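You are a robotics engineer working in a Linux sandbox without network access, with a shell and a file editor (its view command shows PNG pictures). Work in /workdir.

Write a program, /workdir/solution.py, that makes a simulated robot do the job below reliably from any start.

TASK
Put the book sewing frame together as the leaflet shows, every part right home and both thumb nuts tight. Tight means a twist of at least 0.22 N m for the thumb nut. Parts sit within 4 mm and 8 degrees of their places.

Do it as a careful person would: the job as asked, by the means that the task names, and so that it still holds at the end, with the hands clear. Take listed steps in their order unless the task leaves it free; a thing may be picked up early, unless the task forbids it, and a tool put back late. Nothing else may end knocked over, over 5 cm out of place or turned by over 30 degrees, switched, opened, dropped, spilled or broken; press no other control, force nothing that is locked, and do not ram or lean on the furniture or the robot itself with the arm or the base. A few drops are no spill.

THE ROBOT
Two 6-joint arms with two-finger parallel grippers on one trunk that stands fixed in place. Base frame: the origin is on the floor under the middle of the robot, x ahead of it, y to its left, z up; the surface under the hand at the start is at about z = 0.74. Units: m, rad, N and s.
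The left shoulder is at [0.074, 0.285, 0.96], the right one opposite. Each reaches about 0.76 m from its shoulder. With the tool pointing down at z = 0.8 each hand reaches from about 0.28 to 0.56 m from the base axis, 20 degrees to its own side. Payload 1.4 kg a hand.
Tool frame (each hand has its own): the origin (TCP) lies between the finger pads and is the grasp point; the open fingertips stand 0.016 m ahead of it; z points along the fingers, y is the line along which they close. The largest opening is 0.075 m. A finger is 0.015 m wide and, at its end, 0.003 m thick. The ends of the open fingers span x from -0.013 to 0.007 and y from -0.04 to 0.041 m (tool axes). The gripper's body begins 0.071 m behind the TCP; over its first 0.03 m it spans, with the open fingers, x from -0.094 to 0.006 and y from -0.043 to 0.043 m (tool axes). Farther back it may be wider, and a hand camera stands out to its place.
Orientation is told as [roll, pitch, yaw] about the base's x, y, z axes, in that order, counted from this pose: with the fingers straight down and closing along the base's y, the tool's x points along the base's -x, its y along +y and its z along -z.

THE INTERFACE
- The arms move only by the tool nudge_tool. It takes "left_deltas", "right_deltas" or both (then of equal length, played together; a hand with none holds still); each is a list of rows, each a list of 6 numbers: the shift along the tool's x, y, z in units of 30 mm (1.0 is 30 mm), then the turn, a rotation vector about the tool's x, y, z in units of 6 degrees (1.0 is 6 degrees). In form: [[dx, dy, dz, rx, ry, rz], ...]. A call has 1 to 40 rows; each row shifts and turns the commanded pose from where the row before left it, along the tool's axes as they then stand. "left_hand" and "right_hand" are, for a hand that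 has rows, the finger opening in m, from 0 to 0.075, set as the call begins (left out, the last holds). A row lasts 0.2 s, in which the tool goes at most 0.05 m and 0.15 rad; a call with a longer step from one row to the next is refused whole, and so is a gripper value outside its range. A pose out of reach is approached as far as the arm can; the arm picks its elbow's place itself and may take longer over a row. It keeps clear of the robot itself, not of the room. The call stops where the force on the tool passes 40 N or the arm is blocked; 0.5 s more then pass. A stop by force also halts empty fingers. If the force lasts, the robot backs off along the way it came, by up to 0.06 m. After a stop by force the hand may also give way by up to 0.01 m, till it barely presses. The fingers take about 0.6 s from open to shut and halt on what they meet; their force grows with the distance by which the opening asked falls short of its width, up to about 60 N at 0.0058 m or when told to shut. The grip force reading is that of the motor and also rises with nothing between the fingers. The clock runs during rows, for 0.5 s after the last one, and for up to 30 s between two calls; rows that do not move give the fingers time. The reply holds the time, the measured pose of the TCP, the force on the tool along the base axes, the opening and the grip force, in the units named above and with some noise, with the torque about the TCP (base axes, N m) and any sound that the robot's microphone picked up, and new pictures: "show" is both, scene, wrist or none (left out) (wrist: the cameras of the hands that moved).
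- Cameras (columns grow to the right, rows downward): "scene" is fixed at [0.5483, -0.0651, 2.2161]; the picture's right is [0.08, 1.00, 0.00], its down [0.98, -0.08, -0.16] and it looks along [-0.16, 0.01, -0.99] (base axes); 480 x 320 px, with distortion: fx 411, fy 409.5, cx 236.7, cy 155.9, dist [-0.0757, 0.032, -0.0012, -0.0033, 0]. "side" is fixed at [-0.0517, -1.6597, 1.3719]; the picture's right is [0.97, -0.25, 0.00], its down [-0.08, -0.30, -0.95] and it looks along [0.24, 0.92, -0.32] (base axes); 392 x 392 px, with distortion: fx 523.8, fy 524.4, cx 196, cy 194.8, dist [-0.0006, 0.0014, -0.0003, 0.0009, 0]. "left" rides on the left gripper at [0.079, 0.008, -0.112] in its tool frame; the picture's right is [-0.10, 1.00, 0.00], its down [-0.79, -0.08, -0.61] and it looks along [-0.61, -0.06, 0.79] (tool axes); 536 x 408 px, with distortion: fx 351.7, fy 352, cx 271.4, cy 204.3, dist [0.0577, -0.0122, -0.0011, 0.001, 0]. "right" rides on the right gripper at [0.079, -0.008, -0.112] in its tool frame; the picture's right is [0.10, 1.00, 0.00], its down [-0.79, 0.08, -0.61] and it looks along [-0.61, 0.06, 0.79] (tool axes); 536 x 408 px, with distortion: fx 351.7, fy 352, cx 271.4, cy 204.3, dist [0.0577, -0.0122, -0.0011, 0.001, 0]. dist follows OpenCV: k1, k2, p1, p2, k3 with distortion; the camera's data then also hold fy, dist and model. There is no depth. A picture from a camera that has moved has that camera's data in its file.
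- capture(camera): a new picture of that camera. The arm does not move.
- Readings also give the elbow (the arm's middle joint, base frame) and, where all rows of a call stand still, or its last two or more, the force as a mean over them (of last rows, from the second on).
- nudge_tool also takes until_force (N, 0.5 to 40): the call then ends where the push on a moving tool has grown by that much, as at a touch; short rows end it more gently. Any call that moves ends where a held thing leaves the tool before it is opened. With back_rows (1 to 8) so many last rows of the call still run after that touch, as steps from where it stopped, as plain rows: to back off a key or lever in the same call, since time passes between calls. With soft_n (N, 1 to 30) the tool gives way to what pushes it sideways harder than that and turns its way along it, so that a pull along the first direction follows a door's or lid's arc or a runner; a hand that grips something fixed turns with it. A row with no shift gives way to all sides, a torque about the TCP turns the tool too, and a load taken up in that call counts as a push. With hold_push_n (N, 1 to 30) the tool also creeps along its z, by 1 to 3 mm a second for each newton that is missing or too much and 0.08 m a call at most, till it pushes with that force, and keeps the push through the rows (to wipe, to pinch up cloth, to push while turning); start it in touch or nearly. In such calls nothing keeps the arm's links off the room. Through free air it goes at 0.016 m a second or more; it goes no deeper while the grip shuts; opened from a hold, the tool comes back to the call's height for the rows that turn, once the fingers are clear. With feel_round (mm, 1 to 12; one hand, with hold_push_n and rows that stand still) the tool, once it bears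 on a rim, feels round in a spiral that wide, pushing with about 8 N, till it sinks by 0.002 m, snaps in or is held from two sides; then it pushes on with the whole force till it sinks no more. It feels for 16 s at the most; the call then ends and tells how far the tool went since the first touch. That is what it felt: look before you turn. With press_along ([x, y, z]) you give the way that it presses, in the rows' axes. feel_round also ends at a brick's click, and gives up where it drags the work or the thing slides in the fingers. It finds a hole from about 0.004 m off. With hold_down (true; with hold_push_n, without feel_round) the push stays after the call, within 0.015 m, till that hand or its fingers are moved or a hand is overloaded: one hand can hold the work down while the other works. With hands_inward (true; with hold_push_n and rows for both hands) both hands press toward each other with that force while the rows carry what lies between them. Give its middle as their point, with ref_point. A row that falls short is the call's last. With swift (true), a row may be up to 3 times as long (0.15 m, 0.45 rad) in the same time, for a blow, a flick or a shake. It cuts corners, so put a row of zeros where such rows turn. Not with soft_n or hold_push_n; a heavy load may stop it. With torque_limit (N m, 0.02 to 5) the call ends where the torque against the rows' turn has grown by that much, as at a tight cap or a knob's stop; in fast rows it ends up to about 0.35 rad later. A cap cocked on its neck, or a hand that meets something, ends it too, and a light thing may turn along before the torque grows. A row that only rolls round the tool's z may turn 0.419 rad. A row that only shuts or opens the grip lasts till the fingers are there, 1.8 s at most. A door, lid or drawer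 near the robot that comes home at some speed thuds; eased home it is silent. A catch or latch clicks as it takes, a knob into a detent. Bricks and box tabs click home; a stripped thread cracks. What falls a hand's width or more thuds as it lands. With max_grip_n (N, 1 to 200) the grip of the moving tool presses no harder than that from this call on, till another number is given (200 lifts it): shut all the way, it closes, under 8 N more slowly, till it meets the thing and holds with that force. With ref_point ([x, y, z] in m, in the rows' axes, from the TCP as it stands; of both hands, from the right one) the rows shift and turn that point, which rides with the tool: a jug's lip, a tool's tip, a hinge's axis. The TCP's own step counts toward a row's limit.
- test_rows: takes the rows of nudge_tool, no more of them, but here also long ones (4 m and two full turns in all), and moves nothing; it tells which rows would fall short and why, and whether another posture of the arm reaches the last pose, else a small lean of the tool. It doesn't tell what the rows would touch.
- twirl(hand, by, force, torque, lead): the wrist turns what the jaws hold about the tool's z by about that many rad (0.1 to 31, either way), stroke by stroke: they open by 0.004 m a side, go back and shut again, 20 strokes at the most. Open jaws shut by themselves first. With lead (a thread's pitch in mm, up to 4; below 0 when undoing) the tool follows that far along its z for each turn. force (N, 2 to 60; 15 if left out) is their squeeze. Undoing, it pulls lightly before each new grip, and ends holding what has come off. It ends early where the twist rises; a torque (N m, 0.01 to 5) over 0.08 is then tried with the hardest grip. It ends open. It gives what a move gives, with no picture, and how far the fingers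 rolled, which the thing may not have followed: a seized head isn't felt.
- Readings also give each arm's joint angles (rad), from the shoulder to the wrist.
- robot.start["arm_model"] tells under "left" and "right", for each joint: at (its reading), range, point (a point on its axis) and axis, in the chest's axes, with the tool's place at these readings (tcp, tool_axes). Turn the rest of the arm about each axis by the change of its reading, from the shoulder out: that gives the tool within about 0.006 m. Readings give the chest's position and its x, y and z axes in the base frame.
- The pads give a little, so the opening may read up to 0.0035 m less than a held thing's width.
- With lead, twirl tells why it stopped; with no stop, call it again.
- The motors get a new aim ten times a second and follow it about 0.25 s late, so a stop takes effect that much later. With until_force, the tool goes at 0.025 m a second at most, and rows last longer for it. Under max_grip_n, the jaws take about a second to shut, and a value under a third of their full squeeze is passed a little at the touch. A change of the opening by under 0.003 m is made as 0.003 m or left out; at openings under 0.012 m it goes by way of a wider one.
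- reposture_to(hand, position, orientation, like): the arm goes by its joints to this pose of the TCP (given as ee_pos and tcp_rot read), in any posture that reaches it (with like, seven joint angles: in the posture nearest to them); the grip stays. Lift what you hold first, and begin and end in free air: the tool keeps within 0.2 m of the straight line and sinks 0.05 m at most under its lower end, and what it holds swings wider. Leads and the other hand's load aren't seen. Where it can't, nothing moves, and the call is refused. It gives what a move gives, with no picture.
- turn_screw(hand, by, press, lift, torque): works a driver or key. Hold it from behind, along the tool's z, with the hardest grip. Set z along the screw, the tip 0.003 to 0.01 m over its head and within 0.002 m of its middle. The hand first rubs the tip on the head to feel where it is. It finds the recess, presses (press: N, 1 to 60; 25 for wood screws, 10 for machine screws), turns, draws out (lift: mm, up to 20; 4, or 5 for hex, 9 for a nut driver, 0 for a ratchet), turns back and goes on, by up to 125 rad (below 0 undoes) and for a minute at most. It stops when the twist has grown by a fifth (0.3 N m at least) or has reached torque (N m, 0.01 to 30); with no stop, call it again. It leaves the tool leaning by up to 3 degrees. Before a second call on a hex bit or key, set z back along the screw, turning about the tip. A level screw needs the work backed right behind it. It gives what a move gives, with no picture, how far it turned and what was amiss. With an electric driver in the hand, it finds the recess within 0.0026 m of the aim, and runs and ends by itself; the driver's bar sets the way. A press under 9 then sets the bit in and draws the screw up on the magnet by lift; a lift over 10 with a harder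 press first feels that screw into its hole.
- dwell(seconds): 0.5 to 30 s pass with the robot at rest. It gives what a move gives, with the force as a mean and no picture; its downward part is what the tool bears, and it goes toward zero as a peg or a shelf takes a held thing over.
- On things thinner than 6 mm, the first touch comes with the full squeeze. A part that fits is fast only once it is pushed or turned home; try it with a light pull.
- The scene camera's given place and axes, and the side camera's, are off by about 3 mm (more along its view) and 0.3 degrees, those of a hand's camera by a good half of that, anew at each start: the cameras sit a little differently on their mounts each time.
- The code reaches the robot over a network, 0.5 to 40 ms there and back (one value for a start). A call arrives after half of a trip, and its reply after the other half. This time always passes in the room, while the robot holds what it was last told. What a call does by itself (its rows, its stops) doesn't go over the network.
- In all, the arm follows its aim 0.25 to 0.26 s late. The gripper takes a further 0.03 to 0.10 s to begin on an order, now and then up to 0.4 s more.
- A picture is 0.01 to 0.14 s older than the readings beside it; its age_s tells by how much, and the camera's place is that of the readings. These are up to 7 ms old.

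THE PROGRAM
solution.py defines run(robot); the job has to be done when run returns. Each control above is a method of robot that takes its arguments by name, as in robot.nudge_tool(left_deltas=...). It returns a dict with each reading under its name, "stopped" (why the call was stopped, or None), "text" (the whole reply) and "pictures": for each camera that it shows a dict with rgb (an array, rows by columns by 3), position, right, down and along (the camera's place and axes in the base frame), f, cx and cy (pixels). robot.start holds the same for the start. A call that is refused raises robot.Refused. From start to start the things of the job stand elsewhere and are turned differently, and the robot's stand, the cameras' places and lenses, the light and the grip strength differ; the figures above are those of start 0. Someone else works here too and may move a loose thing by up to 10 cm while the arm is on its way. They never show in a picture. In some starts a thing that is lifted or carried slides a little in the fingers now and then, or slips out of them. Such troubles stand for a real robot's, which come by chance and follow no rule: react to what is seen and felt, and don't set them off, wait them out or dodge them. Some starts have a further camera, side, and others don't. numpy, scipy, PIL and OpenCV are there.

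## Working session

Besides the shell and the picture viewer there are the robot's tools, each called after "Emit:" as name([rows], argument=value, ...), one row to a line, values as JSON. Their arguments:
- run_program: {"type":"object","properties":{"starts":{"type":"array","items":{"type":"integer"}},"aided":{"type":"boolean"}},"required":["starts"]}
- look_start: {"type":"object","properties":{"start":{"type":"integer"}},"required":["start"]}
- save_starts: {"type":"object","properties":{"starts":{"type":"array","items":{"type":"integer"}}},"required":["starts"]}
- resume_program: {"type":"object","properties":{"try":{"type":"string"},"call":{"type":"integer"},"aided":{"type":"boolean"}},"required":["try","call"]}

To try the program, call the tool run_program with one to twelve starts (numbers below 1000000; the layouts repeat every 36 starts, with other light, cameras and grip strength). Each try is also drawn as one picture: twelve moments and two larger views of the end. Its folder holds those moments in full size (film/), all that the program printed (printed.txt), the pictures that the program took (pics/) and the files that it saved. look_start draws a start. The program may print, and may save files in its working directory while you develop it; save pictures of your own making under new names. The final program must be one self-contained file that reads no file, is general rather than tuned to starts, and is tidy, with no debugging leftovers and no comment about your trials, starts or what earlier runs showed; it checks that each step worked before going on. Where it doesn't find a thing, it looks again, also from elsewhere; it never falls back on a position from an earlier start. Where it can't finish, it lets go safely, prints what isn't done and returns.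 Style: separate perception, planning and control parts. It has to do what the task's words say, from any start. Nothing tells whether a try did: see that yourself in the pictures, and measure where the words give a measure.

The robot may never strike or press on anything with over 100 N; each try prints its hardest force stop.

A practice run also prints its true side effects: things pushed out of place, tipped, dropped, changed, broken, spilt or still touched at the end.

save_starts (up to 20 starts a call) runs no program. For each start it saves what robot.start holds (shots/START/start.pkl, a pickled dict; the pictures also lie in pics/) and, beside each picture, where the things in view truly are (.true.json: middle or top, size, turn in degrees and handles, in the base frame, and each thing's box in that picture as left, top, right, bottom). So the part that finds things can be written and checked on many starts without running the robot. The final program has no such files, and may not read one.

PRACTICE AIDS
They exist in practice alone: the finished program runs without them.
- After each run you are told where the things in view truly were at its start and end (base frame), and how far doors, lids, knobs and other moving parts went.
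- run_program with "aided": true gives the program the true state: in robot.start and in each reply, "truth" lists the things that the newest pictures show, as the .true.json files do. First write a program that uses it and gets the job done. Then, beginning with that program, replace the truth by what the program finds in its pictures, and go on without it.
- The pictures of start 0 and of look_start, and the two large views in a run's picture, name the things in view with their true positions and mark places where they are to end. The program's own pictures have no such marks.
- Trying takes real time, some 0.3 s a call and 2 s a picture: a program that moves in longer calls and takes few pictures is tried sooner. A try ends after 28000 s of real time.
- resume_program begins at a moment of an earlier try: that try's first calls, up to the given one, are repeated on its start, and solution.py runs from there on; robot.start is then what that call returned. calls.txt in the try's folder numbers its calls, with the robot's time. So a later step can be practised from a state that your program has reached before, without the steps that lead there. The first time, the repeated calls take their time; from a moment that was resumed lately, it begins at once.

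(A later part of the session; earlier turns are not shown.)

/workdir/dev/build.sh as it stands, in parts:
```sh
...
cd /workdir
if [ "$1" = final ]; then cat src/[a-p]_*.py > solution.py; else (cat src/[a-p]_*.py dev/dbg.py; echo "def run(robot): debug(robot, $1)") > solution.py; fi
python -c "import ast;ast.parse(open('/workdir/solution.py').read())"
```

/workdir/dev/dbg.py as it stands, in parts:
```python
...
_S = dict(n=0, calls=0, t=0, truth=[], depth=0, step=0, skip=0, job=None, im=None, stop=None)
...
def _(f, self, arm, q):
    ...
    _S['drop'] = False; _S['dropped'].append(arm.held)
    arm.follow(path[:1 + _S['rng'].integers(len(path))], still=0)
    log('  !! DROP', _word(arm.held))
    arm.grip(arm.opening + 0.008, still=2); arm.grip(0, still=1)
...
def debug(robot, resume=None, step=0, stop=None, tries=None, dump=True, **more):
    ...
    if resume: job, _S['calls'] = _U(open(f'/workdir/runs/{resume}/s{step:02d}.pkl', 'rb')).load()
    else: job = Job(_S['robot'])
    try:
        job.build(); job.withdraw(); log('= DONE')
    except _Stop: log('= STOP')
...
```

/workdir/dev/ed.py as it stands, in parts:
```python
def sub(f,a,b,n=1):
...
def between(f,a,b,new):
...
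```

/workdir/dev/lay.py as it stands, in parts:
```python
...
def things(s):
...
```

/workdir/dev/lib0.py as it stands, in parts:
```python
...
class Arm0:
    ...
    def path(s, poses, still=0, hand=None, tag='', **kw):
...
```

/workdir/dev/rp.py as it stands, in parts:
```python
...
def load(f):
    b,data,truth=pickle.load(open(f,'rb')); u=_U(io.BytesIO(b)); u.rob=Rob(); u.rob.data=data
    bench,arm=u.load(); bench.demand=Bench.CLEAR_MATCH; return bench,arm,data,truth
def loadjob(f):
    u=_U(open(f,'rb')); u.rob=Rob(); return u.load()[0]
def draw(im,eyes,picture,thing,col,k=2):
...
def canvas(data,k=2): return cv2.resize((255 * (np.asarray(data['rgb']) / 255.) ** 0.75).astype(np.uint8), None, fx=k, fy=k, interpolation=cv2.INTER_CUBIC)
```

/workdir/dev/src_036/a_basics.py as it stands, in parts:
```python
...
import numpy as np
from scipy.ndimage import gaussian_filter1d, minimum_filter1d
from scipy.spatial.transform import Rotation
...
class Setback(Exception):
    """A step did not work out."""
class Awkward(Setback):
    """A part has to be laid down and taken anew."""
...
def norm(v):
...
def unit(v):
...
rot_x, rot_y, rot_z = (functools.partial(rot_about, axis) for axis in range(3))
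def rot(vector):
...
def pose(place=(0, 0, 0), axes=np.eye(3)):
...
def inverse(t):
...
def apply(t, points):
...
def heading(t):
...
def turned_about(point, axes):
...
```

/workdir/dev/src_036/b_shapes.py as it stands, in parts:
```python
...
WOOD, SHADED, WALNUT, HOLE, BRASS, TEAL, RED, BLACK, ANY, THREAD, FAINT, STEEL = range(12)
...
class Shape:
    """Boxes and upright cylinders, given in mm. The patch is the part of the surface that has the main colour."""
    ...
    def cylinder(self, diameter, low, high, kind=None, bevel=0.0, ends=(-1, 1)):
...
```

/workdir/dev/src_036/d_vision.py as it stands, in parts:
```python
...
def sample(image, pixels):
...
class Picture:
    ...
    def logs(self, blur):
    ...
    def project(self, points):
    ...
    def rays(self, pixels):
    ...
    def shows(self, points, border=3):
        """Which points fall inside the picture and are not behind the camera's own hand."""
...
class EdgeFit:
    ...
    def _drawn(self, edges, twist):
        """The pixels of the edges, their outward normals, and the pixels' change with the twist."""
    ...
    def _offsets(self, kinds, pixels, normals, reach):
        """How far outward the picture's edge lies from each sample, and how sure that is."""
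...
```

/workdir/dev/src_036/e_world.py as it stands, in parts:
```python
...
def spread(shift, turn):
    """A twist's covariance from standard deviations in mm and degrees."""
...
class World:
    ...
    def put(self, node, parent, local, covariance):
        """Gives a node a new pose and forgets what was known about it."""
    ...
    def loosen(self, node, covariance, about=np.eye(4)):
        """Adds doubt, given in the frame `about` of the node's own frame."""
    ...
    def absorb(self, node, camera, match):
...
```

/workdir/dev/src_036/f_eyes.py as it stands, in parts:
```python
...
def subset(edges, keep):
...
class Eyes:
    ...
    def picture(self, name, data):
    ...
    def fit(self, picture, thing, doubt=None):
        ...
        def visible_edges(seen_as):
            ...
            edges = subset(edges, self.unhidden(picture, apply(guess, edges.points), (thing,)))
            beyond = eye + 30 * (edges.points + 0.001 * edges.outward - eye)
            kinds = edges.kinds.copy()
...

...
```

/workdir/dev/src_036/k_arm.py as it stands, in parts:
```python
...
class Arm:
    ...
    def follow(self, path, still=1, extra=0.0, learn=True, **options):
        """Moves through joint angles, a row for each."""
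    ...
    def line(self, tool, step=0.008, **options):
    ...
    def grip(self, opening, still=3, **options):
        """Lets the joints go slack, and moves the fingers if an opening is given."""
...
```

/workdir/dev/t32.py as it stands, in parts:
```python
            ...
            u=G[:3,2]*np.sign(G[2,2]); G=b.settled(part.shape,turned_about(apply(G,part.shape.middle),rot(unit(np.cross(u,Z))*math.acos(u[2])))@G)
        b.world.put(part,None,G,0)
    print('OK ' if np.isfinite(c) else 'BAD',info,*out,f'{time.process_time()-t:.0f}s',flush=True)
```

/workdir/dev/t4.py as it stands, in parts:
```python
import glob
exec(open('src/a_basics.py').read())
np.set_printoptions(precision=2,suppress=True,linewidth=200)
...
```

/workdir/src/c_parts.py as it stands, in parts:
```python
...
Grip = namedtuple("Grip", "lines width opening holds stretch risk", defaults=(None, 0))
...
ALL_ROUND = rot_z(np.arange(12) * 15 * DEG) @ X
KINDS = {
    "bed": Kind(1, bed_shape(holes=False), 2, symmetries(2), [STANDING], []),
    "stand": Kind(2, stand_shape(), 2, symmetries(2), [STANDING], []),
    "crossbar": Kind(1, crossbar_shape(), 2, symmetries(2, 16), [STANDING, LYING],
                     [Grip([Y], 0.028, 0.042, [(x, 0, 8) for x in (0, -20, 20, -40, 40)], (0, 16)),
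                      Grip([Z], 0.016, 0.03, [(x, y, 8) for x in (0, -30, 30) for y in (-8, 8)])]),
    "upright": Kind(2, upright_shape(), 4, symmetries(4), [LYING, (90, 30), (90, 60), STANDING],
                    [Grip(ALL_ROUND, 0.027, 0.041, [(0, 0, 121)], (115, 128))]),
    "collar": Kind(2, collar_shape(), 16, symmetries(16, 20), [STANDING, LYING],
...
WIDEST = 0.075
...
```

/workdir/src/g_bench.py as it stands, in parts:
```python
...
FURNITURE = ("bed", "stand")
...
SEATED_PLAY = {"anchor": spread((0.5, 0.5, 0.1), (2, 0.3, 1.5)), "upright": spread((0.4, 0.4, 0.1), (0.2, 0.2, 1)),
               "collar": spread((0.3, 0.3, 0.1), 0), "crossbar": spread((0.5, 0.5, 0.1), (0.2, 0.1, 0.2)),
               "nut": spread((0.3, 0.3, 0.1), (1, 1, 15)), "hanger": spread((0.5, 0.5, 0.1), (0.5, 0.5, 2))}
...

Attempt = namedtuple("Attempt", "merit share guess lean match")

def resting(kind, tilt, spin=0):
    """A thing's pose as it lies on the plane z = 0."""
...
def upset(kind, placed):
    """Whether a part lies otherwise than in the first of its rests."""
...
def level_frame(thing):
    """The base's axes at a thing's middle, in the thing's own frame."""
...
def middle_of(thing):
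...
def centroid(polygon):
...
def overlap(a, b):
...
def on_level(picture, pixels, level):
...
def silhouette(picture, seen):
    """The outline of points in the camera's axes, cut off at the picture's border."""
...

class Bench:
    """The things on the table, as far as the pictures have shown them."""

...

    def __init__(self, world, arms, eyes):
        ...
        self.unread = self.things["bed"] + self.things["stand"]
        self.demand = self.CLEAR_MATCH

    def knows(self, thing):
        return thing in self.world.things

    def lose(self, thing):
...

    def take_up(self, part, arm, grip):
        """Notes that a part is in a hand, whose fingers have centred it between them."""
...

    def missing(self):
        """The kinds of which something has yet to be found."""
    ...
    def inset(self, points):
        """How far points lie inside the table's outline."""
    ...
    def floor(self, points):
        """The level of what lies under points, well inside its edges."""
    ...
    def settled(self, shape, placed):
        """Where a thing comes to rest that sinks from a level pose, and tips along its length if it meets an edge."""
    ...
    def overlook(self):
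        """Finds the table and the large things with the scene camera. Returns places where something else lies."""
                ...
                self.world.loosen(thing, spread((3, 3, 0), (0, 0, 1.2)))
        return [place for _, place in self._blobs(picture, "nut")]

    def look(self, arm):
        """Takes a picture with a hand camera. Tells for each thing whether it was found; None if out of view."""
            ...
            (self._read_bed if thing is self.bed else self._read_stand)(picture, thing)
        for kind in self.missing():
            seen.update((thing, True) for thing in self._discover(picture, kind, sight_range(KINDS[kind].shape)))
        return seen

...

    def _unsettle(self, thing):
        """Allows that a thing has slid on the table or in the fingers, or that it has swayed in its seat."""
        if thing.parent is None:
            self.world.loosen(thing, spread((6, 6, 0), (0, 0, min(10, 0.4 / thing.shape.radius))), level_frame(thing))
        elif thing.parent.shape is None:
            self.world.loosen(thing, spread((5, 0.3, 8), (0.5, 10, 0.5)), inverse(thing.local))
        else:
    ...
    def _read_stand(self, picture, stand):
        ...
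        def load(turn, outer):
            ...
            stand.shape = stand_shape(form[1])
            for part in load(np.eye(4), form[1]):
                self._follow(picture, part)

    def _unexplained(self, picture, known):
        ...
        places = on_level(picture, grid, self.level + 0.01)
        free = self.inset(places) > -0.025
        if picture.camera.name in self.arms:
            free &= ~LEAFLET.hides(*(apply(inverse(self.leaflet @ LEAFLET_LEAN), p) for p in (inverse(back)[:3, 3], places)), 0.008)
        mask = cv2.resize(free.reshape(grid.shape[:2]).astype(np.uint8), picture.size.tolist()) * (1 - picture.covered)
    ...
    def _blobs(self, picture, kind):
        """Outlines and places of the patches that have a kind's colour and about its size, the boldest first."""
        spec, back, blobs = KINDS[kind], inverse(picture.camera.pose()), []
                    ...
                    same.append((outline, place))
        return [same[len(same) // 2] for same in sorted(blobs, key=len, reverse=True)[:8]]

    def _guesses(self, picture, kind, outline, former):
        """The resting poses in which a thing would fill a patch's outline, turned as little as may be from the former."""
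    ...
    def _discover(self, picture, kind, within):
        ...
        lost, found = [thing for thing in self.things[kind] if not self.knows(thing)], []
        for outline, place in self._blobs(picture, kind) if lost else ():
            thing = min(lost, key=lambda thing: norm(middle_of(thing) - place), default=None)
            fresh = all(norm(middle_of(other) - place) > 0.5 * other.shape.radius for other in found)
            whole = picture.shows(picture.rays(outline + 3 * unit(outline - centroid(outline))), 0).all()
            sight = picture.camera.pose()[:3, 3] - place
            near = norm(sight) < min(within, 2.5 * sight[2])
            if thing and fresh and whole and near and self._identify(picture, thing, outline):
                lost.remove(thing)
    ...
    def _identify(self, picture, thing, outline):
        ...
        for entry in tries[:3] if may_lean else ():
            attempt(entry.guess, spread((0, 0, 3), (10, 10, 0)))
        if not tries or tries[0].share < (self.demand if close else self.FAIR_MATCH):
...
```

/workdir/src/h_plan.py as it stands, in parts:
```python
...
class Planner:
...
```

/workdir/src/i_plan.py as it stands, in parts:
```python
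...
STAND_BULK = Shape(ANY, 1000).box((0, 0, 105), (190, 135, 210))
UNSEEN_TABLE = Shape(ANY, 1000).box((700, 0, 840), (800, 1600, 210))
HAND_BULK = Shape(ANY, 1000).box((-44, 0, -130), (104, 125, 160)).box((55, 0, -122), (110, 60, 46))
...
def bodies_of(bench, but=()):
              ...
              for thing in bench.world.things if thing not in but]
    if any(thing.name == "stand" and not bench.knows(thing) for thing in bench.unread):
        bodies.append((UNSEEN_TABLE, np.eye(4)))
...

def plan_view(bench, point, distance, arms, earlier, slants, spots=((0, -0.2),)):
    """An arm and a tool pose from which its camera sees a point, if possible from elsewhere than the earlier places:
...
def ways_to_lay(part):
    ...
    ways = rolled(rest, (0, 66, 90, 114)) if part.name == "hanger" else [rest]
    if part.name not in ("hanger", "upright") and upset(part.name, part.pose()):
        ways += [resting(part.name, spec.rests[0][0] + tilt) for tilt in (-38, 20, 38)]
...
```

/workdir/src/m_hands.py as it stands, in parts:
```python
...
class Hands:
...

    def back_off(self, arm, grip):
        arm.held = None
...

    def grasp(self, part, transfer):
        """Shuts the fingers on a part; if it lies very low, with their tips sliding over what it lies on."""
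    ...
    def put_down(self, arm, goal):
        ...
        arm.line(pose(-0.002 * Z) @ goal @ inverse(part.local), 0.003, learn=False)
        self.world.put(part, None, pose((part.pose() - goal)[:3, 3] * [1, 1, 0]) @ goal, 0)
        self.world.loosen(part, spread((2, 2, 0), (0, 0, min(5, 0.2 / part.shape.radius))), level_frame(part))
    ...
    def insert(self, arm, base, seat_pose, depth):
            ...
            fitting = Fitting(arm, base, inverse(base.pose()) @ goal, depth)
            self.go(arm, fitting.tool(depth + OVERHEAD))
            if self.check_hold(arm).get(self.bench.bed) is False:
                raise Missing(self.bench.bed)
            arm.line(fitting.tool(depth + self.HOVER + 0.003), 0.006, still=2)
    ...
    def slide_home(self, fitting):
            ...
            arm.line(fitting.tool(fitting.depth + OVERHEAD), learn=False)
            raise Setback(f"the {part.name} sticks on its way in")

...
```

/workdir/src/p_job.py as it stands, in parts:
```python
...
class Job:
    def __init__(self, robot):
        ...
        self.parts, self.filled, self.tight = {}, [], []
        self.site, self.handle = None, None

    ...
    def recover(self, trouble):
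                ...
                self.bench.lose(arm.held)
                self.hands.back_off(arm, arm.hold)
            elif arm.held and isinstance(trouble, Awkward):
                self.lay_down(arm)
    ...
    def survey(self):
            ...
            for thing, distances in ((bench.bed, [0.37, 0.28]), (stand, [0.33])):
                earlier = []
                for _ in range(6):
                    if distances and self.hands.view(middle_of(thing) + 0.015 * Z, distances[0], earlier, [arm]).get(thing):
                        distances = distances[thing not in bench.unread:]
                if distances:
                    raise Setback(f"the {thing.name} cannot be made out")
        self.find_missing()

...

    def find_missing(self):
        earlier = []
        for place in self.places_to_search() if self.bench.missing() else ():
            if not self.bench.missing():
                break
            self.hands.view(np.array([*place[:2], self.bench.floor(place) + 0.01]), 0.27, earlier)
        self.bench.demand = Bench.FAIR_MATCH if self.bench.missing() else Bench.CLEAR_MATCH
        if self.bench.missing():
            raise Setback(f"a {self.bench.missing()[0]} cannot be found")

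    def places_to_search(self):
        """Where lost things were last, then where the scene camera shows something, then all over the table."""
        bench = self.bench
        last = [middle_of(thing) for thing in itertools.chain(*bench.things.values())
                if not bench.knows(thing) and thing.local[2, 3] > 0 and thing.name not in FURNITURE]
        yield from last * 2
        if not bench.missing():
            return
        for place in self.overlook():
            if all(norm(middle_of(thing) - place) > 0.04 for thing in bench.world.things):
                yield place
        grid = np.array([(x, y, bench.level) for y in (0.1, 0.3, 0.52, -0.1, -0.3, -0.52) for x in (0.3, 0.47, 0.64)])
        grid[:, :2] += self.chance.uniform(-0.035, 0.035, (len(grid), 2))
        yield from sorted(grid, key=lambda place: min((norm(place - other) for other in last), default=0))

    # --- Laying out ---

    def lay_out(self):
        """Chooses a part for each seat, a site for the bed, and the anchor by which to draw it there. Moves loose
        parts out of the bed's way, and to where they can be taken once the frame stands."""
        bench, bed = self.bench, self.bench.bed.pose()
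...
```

```bash
cd /workdir && cat > /tmp/e3.py <<'E'
import sys; sys.path.insert(0,'dev')
from ed import sub, between
f='src/g_bench.py'
sub(f,'''class Bench:
''','''def edge_field(picture, seen, mask):
    """The edges that a picture shows on a grid of points, as complex numbers of length up to 1 at twice their angle."""
    pixels = picture.project(seen)
    down, across = np.gradient(sample(picture.logs(1), pixels), axis=(0, 1))
    field = ((down + 1j * across) ** 2).sum(-1) * sample(mask, pixels) * picture.shows(seen)
    return gaussian_filter(field / (abs(field) + 0.01), 0.8)


def best_layings(field, points, normals, yaws):
    """For each yaw, how well edge samples, given as complex numbers, follow a field at best, and at which cell."""
    spectrum = np.fft.fft2(field)
    for yaw in yaws:
        stencil, cells = np.zeros_like(field), np.round(points * np.exp(1j * yaw))
        np.add.at(stencil, (cells.real.astype(int), cells.imag.astype(int)), (normals * np.exp(1j * yaw)) ** 2)
        scores = np.fft.ifft2(spectrum * np.fft.fft2(stencil).conj()).real / len(points)
        yield scores.max(), yaw, np.unravel_index(scores.argmax(), scores.shape)


class Bench:
''')
sub('src/a_basics.py','import gaussian_filter1d,','import gaussian_filter, gaussian_filter1d,')
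sub(f,'''    def _guesses(self''','''    def _sketches(self, picture, kind):
        """Outlines and places at which a part would lie along edges that no known thing accounts for."""
        spec, back, cell = KINDS[kind], inverse(picture.camera.pose()), 0.002
        mask, rest = self._unexplained(picture, []), resting(kind, *spec.rests[0])
        for thing in self.world.things:
            drawn = apply(back @ thing.pose(), self.eyes.fit(picture, thing).visible_edges(back @ thing.pose()).points)
            for pixel in np.round(picture.project(drawn)).astype(int).tolist():
                cv2.circle(mask, pixel, 4, 0, -1)
        grid = on_level(picture, picture.size * [0.5, 0.3], self.level + 0.027) + cell * np.mgrid[-128:128, -128:128, :1].T[0].swapaxes(0, 1)
        edges = spec.shape.edges(apply(inverse(rest), 10 * Z))
        edges = subset(edges, (edges.kinds != FAINT) & (abs(edges.outward @ rest[2, :3]) < 0.3))
        rest[:2, 3] -= apply(rest, spec.shape.middle)[:2]
        layings = best_layings(edge_field(picture, apply(back, grid), mask), apply(rest, edges.points) @ [1, 1j, 0] / cell,
                               edges.outward @ rest[:3, :3].T @ [1, 1j, 0], np.linspace(0, 2 * math.pi, 162)[1:])
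        kept = []
        for score, yaw, index in sorted(layings, reverse=True):
            placed = pose(grid[index] - 0.013 * Z, rot_z(yaw)) @ rest
            outline = silhouette(picture, apply(back @ placed, spec.shape.patch))
            if score > 0.15 and all(overlap(outline, other) < 0.4 for other, _ in kept):
                kept.append((outline, grid[index]))
        return kept[:3]

    def _guesses(self''')
sub(f,'''        for outline, place in self._blobs(picture, kind) if lost else ():
''','''        wood_on_wood = kind in ("upright", "crossbar") and picture.camera.name in self.arms
        methods = (self._blobs, self._sketches)[:1 + wood_on_wood]
        for outline, place in (patch for method in methods if lost for patch in method(picture, kind)):
''')
sub(f,'spread((0, 0, 3), (10, 10, 0)))','spread((0, 0, 2 + 40 * size), (10, 10, 0)))')
sub(f,'''spread((6, 6, 0), (0, 0, min(10, 0.4 / thing.shape.radius))), level_frame(thing))
''','''spread((6, 6, 0), (0, 0, min(10, 0.4 / thing.shape.radius))), level_frame(thing))
            self.world.loosen(thing, spread(3, 3) * (thing.name == "upright"), level_frame(thing))
''')
# haunts
sub(f,'''        self.demand = self.CLEAR_MATCH

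''','''        self.demand = self.CLEAR_MATCH
        self.last_seat = {}

''')
sub(f,'''    def take_up(self''','''    def haunts(self):
        """For the lost parts that may have fallen into the seat that they left or were bound for, their pose there."""
        return {part: base.pose() @ local for part, (base, local) in self.last_seat.items() if not self.knows(part)}

    def take_up(self''')
sub(f,'''        for kind in self.missing():
            seen.update(''','''        seen.update((part, True) for part in self.haunts() if self._back_in_seat(picture, part))
        for kind in self.missing():
            seen.update(''')
sub(f,'''    def _unsettle(self''','''    def _back_in_seat(self, picture, part):
        former, (base, local) = part.local, self.last_seat[part]
        self.world.put(part, base, local, SEATED_PLAY[part.name] + spread((0, 0, 3), 1))
        match = self.eyes.fit(picture, part).best(least=35)
        if match and match.share > self.demand:
            self.world.absorb(part, picture.camera, match)
        else:
            self.lose(part)
            part.local = former
        return self.knows(part)

    def _unsettle(self''')
sub(f,'''            for part in load(np.eye(4), form[1]):
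''','''            for part in load(np.eye(4), form[1]):
                self.last_seat[part] = stand, part.local
''')
sub('src/m_hands.py','''            self.go(arm, fitting.tool(depth + OVERHEAD))
''','''            self.go(arm, fitting.tool(depth + OVERHEAD))
            self.bench.last_seat[part] = base, fitting.local
''')
sub('src/m_hands.py','''        self.world.put(part, None, pose((part.pose() - goal)''','''        self.bench.last_seat.pop(part, None)
        self.world.put(part, None, pose((part.pose() - goal)''')
sub('src/i_plan.py','''    if any(thing.name == "stand" and not''','''    bodies += [(part.shape, placed) for part, placed in bench.haunts().items()]
    if any(thing.name == "stand" and not''')
f='src/p_job.py'
between(f,'''        earlier = []
        for place in self.places_to_search''','''        self.bench.demand = Bench.FAIR_MATCH if''','''        earlier = []
        for place in self.places_to_search() if self.bench.missing() else ():
            if not self.bench.missing():
                break
            distance = min(0.24 + KINDS[kind].shape.radius for kind in self.bench.missing())
            self.hands.view(np.array([*place[:2], self.bench.floor(place) + 0.01]), distance, earlier)
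''')
between(f,'''        """Where lost things were last,''','''    # --- Laying out''','''        """Where lost things were last, then where the scene camera shows something, then all over the table."""
        bench = self.bench
        last = [middle_of(thing) for thing in itertools.chain(*bench.things.values())
                if not bench.knows(thing) and thing.local[2, 3] > 0 and thing.name not in FURNITURE]

        def nearest_first(places):
            return sorted(places, key=lambda place: min((norm(place - other) for other in last), default=0))

        yield from last * 2
        if not bench.missing():
            return
        for place in nearest_first(self.overlook()):
            if all(norm(middle_of(thing) - place) > 0.03 for thing in bench.world.things):
                yield place
        tops = [apply(thing.pose(), x * thing.shape.radius * X) for thing in bench.world.things if thing.name in FURNITURE for x in (-0.5, 0.5)]
        grid = [(x, y, bench.level) for y in (0.1, 0.3, 0.52, -0.1, -0.3, -0.52) for x in (0.3, 0.47, 0.64)]
        yield from nearest_first(place + self.chance.uniform(-0.035, 0.035, 3) * [1, 1, 0] for place in grid + tops * bool(last))

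''')
sub(f,'''    def find_missing(self):
''','''    def find_missing(self):
        for part, placed in self.bench.haunts().items():
            if norm((placed - part.pose())[:2, 3]) < 0.05:
                self.hands.view(apply(placed, part.shape.middle), 0.2 + part.shape.radius, [], slants=ASLANT)
''')
sub('src/i_plan.py','spots=((0, -0.2),)','spots=((0, -0.24),)')
E
python /tmp/e3.py && cat > dev/t34.py <<'E'
# replay the cases of t33
exec(open('/workdir/dev/rp.py').read())
kind=sys.argv[1]; C=pickle.load(open(f'/workdir/dev/cases_{kind}.pkl','rb'))
sk=Bench._sketches; used=[]
def s2(self,p,k): r=sk(self,p,k); used.append(r); return r
Bench._sketches=s2
ab=World.absorb; sh={}
def a2(self,n,c,m): sh[n]=m.share; ab(self,n,c,m)
World.absorb=a2
for c in C:
    out=[]
    for f,t in c:
        bench,arm,data,truth=load(f); used.clear(); bench.demand=float(os.environ.get('DEM',0.67))
        if not hasattr(bench,'last_seat'): bench.last_seat={}
        lost=[x for x in bench.things[kind] if not bench.knows(x)]; t0=time.process_time(); bench.look(arm)
        got=[x for x in lost if bench.knows(x)]
        s=f"{f[-7:-4]}:"+(f"{'S' if used else 'B'}{norm(middle_of(got[0])-t['centre'])*1e3:.0f}mm/{sh[got[0]]:.2f}" if got else '-')
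        if used and not got: s+='('+','.join(f"{norm((p-t['centre'])[:2])*1e3:.0f}" for _,p in used[0])+')'
        out.append(s)
    print(f[-20:-9],np.array(t['centre'])*1e3,t.get('tilt'),*out,f'{time.process_time()-t0:.0f}s',flush=True)
E
timeout 580 python dev/t34.py upright
```

```text
/038_start1 [377. 454. 766.] 104 146:-(6,18,121) 148:-(10,64,66) 149:-(7,68,71) 165:S6mm/0.73 167:-(66,161,20) 5s
038_start10 [ 389. -218.  756.] 88 108:B3mm/0.71 110:-(5,19,16) 111:-(3,60,83) 115:-(8,75,62) 133:-(3,15,16) 4s
038_start12 [391. 167. 856.] 0 088:-(78,173,164) 089:-(201,108,175) 9s
038_start12 [239. 267. 759.] 100 093:-(6,79,43) 117:-(36,25,87) 137:-(7,88,44) 156:-(48,84,1) 160:-(89,80,42) 5s
038_start13 [397. 240. 856.] 0 066:-(138,75,77) 067:-(38,35,50) 25s
038_start13 [416. 140. 780.] 90 074:-(29,36,24) 094:-(59,12,87) 118:S1mm/0.69 141:-(3,105,33) 169:-(17,3,51) 13s
038_start18 [436. 142. 830.] 0 092:-(67,228,162) 093:-(63,261,225) 11s
038_start18 [352. 208. 754.] 90 098:B2mm/0.71 099:-(4,14,84) 100:-(6,32,25) 106:S3mm/0.74 124:-(1,23,92) 7s
/038_start3 [504. 418. 754.] 90 077:-(82,6,90) 8s
/038_start3 [ 481. -230.  782.] 90 111:-(13,59,50) 128:-(10,36,18) 133:-(34,57,20) 152:-(9,36,22) 159:S2mm/0.67 7s
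038_start30 [415. 290. 830.] 1 054:B2mm/0.84 4s
/038_start5 [530. 372. 840.] 0 064:-(241,240,209) 065:-(286,325,91) 075:-(78) 092:-(80,80,48) 093:-(73,259,59) 13s
/038_start5 [542. 366. 840.] 0 100:-(234,142,233) 3s
/038_start5 [280. 300. 841.] 8 103:-(68,18,89) 7s
```

```bash
cd /workdir && grep -n -A4 '^CONTRASTS' src/*.py | cut -c1-170; cat > dev/t35.py <<'E'
exec(open('/workdir/dev/rp.py').read())
kind=sys.argv[1]; ims=[]
for c in sys.argv[2:]:
    s,n=c.split(':'); f=sorted(glob.glob(f'/workdir/runs/{os.environ.get("R","038")}_start{s}/l{int(n):03d}.pkl'))[0]
    bench,arm,data,truth=load(f)
    if not hasattr(bench,'last_seat'): bench.last_seat={}
    lost=[x for x in bench.things[kind] if not bench.knows(x)][0]
    bench.demand=2; miss=bench.missing; bench.missing=lambda:[]; bench.look(arm); bench.missing=miss
    pic=bench.eyes.take(arm.side); bench.demand=0.2
    tr=[np.array(t['centre']) for t in truth if kind in t['name'] and 'centre' in t and not any(norm(middle_of(x)-t['centre'])<0.012 for x in bench.things[kind] if bench.knows(x))][0]
    cand=bench._blobs(pic,kind)+(bench._sketches(pic,kind) if kind in('upright','crossbar') else [])
    im=canvas(data)
    if cand:
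        outline,place=min(cand,key=lambda b:norm(b[1]-tr))
        whole = pic.shows(pic.rays(outline + 3 * unit(outline - centroid(outline))), 0).all()
        ok=bench._identify(pic,lost,outline); cv2.polylines(im,[np.round(outline*2).astype(np.int32)],True,(255,255,0)); msg=''
        if ok:
            e=bench.eyes.fit(pic,lost); m=e.best(); E=e.visible_edges(e.guess); px,nr,_=e._drawn(E,m.twist); off,sure=e._offsets(E.kinds,px,nr,2.5); hit=sure*(abs(off)<1.1)
            msg=f"{m.share:.2f} err {(middle_of(lost)-tr)*1e3} "+' '.join(f"k{k}:{hit[E.kinds==k].mean():.2f}/{(E.kinds==k).sum()}" for k in np.unique(E.kinds))
            for p,h in zip(px,hit): cv2.circle(im,tuple(np.round(2*p+.5).astype(int).tolist()),1,(0,255,255) if h>0.5 else (255,0,0),-1)
        print(c,'whole',whole,ok,msg)
    else: print(c,'no blob')
    u,v=np.clip(2*pic.project(apply(inverse(pic.camera.pose()),tr)).astype(int),[220,170],[1072-220,816-170]); ims.append(im[v-170:v+170,u-220:u+220])
ims+=[ims[0]*0]*(-len(ims)%3)
cv2.imwrite('/workdir/v/a.png',np.vstack([np.hstack(ims[i:i+3]) for i in range(0,len(ims),3)])[...,::-1])
E
python dev/t35.py upright 1:148 10:111 10:133 12:93 13:141 13:169 18:99 3:128 3:152
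```

```text
src/b_shapes.py:9:CONTRASTS = np.array([[1, -1, 0]] * 3 + [[0.33, 0.33, 0.33], [0.5, 0.5, -1], [-1, 0, 1], [1, -1, 0], [-1, -0.5, 0.5]]
src/b_shapes.py-10-                     + [[0, 0, 0]] * 3, np.float32)
src/b_shapes.py-11-VAGUENESS = np.array([0.3, 1.5, 0.3, 0.2, 0.3, 0.25, 0.25, 0.35, 0.35, 0.7, 0.4]) * MM
src/b_shapes.py-12-
src/b_shapes.py-13-Solid = namedtuple("Solid", "centre half round")
1:148 whole False False 
10:111 whole False True 0.67 err [ 2.9 -3.1 -2.5] k0:0.91/86 k8:0.33/7 k9:0.35/26 k10:0.17/41
10:133 whole False True 0.65 err [ 2.6 -2.5 -2.5] k0:0.91/85 k8:0.49/8 k9:0.17/26 k10:0.25/46
12:93 whole True True 0.41 err [-17.1  -1.3  -5.5] k0:0.43/70 k9:1.00/13 k10:0.12/66
13:141 whole True True 0.63 err [ 0.6 -0.1 -0.5] k8:0.93/8 k9:0.65/24 k10:0.61/140
13:169 whole True True 0.19 err [-19.7  -9.9  -0.5] k8:0.03/9 k9:0.05/9 k10:0.27/148
18:99 whole False True 0.61 err [ 1.5  1.5 -0.5] k0:0.85/95 k8:0.47/7 k9:0.07/26 k10:0.25/47
3:128 whole True True 0.51 err [ 2.5 -1.  -0.5] k8:0.37/8 k9:0.53/24 k10:0.61/148
3:152 whole True True 0.54 err [ 2.3 -0.5 -0.5] k8:0.49/8 k9:0.48/24 k10:0.63/140
```

View /workdir/v/a.png

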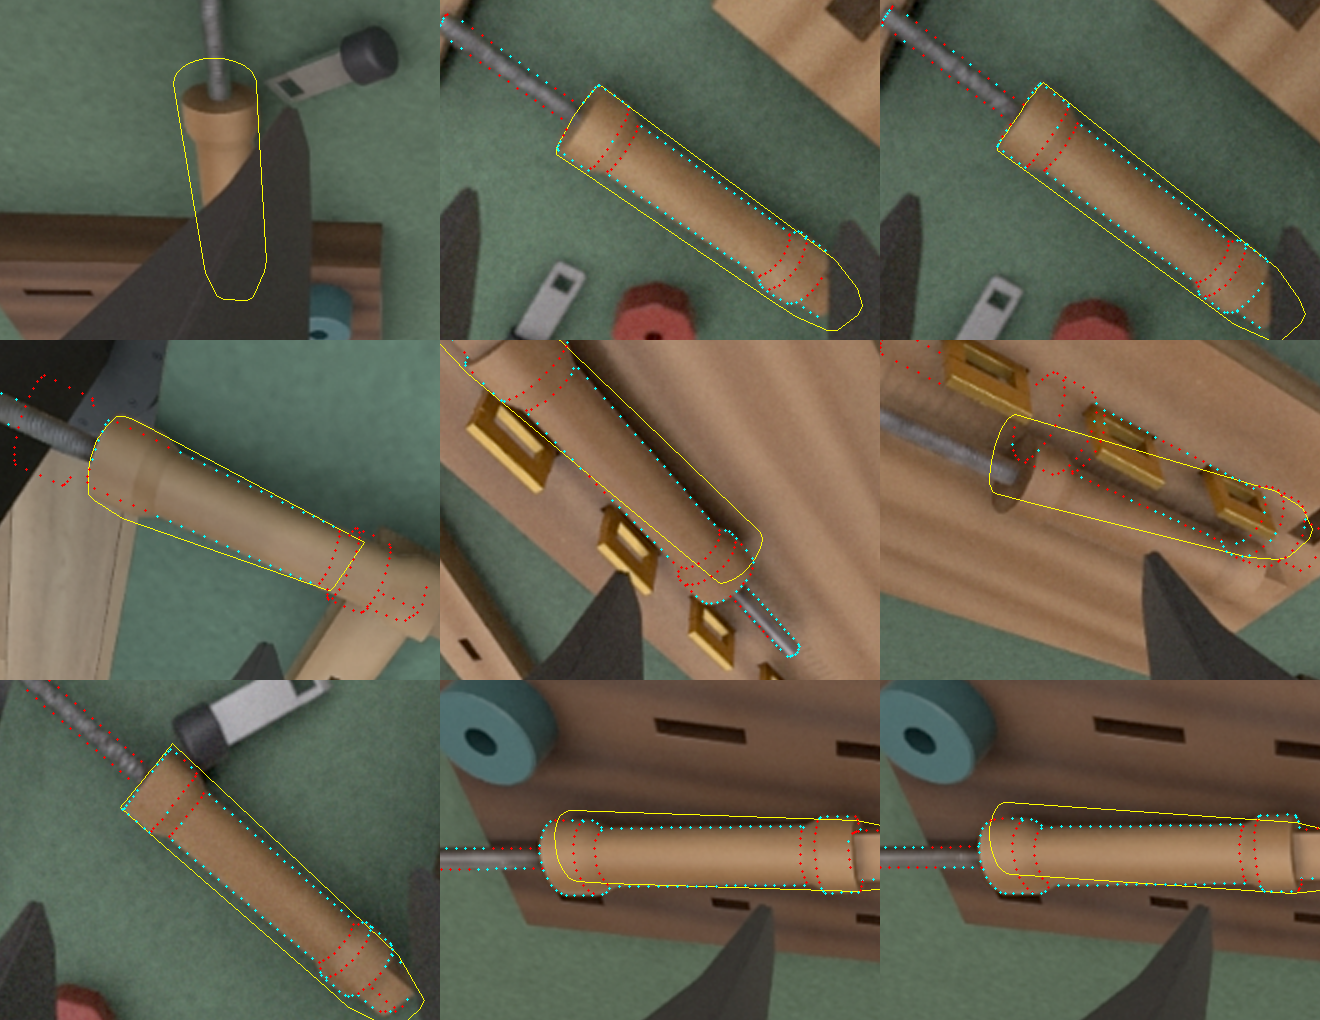

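```bash
cd /workdir && cat > /tmp/e4.py <<'E'
import sys; sys.path.insert(0,'dev')
from ed import sub, between
f='src/f_eyes.py'
sub(f,'''            beyond = eye + 30''','''            if thing.name == "upright" and abs(guess[2, 2]) < 0.5:
                edges = subset(edges._replace(kinds=np.where(edges.kinds == WOOD, WOOD, FAINT)), edges.kinds != FAINT)
            beyond = eye + 30''')
f='src/g_bench.py'
sub(f,'''            whole = picture.shows(picture.rays(outline + 3 * unit(outline - centroid(outline))), 0).all()
''','')
sub(f,'fresh and whole and near','fresh and near')
sub(f,'''        return [same[len(same) // 2] for same in sorted(blobs, key=len, reverse=True)[:8]]
''','''        for outline, place in (same[len(same) // 2] for same in sorted(blobs, key=len, reverse=True)[:8]):
            if picture.shows(picture.rays(outline + 3 * unit(outline - centroid(outline))), 0).all():
                yield outline, place
''')
sub(f,'''of the patches that have a kind's''','''of the whole patches that have a kind's''')
sub(f,'''        return [place for _, place in self._blobs(picture, "nut")]''','''        sizes = ["nut"] + ["upright"] * ("upright" in self.missing())
        return [place for kind in sizes for _, place in self._blobs(picture, kind)]''')
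sub(f,'''        free = self.inset(places) > -0.025
''','''        free = self.inset(places) > -0.025
        free &= (abs(apply(inverse(self.leaflet), places) - 0.2 * X) > [0.18, 0.2, 1]).any(-1)
''')
f='src/p_job.py'
sub(f,'''        earlier = []
        for place in self.places_to_search''','''        for place in self.places_to_search''')
sub(f,'''            self.hands.view(np.array([*place[:2], self.bench.floor(place) + 0.01]), distance, earlier)
''','''            earlier = self.searched.setdefault(tuple(np.round(place[:2] / 0.06)), [])
            self.hands.view(np.array([*place[:2], self.bench.floor(place) + 0.01]), distance, earlier)
''')
sub(f,'''cannot be found")
''','''cannot be found")
        self.searched = {}
''')
sub(f,'''self.site, self.handle = None, None''','''self.site, self.handle, self.searched = None, None, {}''')
sub('src/c_parts.py','''[(0, 0, 121)], (115, 128))]),''','''[(0, 0, 121)], (115, 128)),
                     Grip(ALL_ROUND, 0.021, 0.035, [(0, 0, z) for z in (45, 75, 100)], risk=1)]),''')
sub('src/i_plan.py','''    if part.name not in ("hanger", "upright") and upset(''','''    if part.name == "upright":
        ways += [resting(part.name, *other) for other in spec.rests[1:3]]
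    elif part.name != "hanger" and upset(''')
sub('dev/t35.py','cand=bench._blobs(pic,kind)','cand=list(bench._blobs(pic,kind))')
sub('dev/rp.py',"bench,arm=u.load();","bench,arm=u.load(); bench.__dict__.setdefault('last_seat',{});")
sub('dev/rp.py',"return u.load()[0]","job=u.load()[0]; job.bench.__dict__.setdefault('last_seat',{}); job.searched={}; return job")
sub('dev/t32.py',"        b.world.put(part,None,G,0)\n    print","        if kind=='anchor' and upset(kind,G):\n            u=G[:3,1]*np.sign(G[2,1]); G=b.settled(part.shape,turned_about(apply(G,part.shape.middle),rot(unit(np.cross(u,Z))*math.acos(u[2])))@G)\n        b.world.put(part,None,G,0)\n    print")
E
python /tmp/e4.py && (timeout 560 python dev/t34.py upright > /tmp/o1 2>&1 & (SEED=1 timeout 280 python dev/t32.py upright 30; SEED=1 timeout 280 python dev/t32.py anchor 30)| grep -v ^OK; wait; cat /tmp/o1)
```

```text
BAD t74 8 at [462.1 163.7 753.5] up [0.5 0.9 0. ] fit inf NOPICK 2s
BAD t89 5 at [488.3 173.7 755.4] up [ 0.   0.5 -0.8] fit inf nomove 1s
/038_start1 [377. 454. 766.] 104 146:-(6,18,121) 148:-(10,64,66) 149:-(7,68,71) 165:S6mm/0.86 167:-(66,161,20) 9s
038_start10 [ 389. -218.  756.] 88 108:B3mm/0.76 110:B3mm/0.86 111:S5mm/0.79 115:-(8,75,62) 133:S4mm/0.78 4s
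038_start12 [391. 167. 856.] 0 088:-(78,173,164) 089:-(201,108,175) 19s
038_start12 [239. 267. 759.] 100 093:S4mm/0.81 117:-(36,25,87) 137:-(7,88,44) 156:S3mm/0.78 160:-(89,80,42) 9s
038_start13 [397. 240. 856.] 0 066:-(138,75,77) 067:-(38,35,50) 23s
038_start13 [416. 140. 780.] 90 074:-(29,36,24) 094:-(59,12,87) 118:S1mm/0.72 141:S1mm/0.71 169:-(17,3,51) 16s
038_start18 [436. 142. 830.] 0 092:-(67,228,162) 093:-(63,261,225) 11s
038_start18 [352. 208. 754.] 90 098:B2mm/0.77 099:S2mm/0.75 100:S2mm/0.73 106:S3mm/0.80 124:S2mm/0.76 4s
/038_start3 [504. 418. 754.] 90 077:-(82,6,90) 16s
/038_start3 [ 481. -230.  782.] 90 111:-(13,59,50) 128:-(10,36,18) 133:-(34,57,20) 152:S3mm/0.67 159:S2mm/0.76 7s
038_start30 [415. 290. 830.] 1 054:B2mm/0.84 3s
/038_start5 [530. 372. 840.] 0 064:-(241,240,209) 065:-(286,325,91) 075:-(78) 092:-(80,80,48) 093:-(73,259,59) 13s
/038_start5 [542. 366. 840.] 0 100:-(234,142,233) 14s
/038_start5 [280. 300. 841.] 8 103:-(68,18,89) 10s
```

```bash
cd /workdir && cat > /tmp/e5.py <<'E'
import sys; sys.path.insert(0,'dev')
from ed import sub, between
f='src/g_bench.py'
between(f,'    def haunts(self):','    def take_up','''    def haunts(self):
        """Where lost parts may stand: in the seat that they left or were bound for or, an upright, just where it fell."""
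        haunts = [Haunt(part, base, base.pose() @ local) for part, (base, local) in self.last_seat.items()]
        for part in () if self.unread else self.things["upright"]:
            haunts.append(Haunt(part, None, self.settled(part.shape, pose(middle_of(part), rot_z(heading(part.local))))))
        return [haunt for haunt in haunts if not self.knows(haunt.part)]

''')
sub(f,'Attempt = namedtuple','Haunt = namedtuple("Haunt", "part base placed")\nAttempt = namedtuple')
sub(f,'''        seen.update((part, True) for part in self.haunts() if self._back_in_seat(picture, part))
''','''        for haunt in self.haunts():
            if not self.knows(haunt.part) and self._try_haunt(picture, *haunt):
                seen[haunt.part] = True
''')
between(f,'    def _back_in_seat','        match = self.eyes.fit(picture, part).best(least=35)','''    def _try_haunt(self, picture, part, base, placed):
        former = part.local
        if base:
            self.world.put(part, base, inverse(base.pose()) @ placed, SEATED_PLAY[part.name] + spread((0, 0, 3), 1))
        else:
            self.world.put(part, None, placed, spread((7, 7, 0), (0, 0, 8)))
''')
sub('src/i_plan.py','''[(part.shape, placed) for part, placed in bench.haunts().items()]''','''[(haunt.part.shape if haunt.base else UPRIGHT_BULK, haunt.placed) for haunt in bench.haunts()]''')
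sub('src/i_plan.py','''UNSEEN_TABLE =''','''UPRIGHT_BULK = Shape(ANY, 1000).cylinder(70, 0, 180)
UNSEEN_TABLE =''')
f='src/p_job.py'
sub(f,'for part, placed in self.bench.haunts().items():\n            if norm(','for part, _, placed in self.bench.haunts():\n            if not self.bench.knows(part) and norm(')
sub(f,'''                self.hands.back_off(arm, arm.hold)
''','''                self.hands.back_off(arm, arm.hold, steps=3)
                self.bench.look(arm)
''')
f='src/m_hands.py'
between(f,'    def back_off','    def grasp(','''    def back_off(self, arm, grip, steps=1):
        arm.held = None
        arm.grip(None, still=0)
        arm.grip(max(grip.opening, min(arm.opening + 0.008, WIDEST)))
        for _ in range(steps):
            tools = pose([-0.025 * arm.tool()[:3, 2], 0.02 * Z, -0.012 * arm.tool()[:3, 2]]) @ arm.tool()
            for tool in tools[np.isfinite(self.planner(arm).joints(tools)).all(1)][:1]:
                arm.line(tool)

''')
sub(f,'''raise Setback(f"the {part.name} sticks on its way in")''','''raise Awkward(f"the {part.name} sticks on its way in")''')
sub('dev/dbg.py',"    else: job = Job(_S['robot'])\n","    else: job = Job(_S['robot'])\n    job.bench.__dict__.setdefault('last_seat', {}); job.searched = {}\n")
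# drop in the lift now and then
sub('dev/dbg.py',"    arm.follow(path[:1 + _S['rng'].integers(len(path))], still=0)\n","    if _S['rng'].uniform() > 0.15: arm.follow(path[:1 + _S['rng'].integers(len(path))], still=0)\n    else: arm.line(pose(-0.02 * Z) @ arm.tool())\n")
E
python /tmp/e5.py && dev/build.sh "tries=6, stop=14, drops=dict(upright=0.5, anchor=0.2, collar=0.4, crossbar=0.4, nut=0.5, hanger=0.3)"
```

```text
(no output)
```

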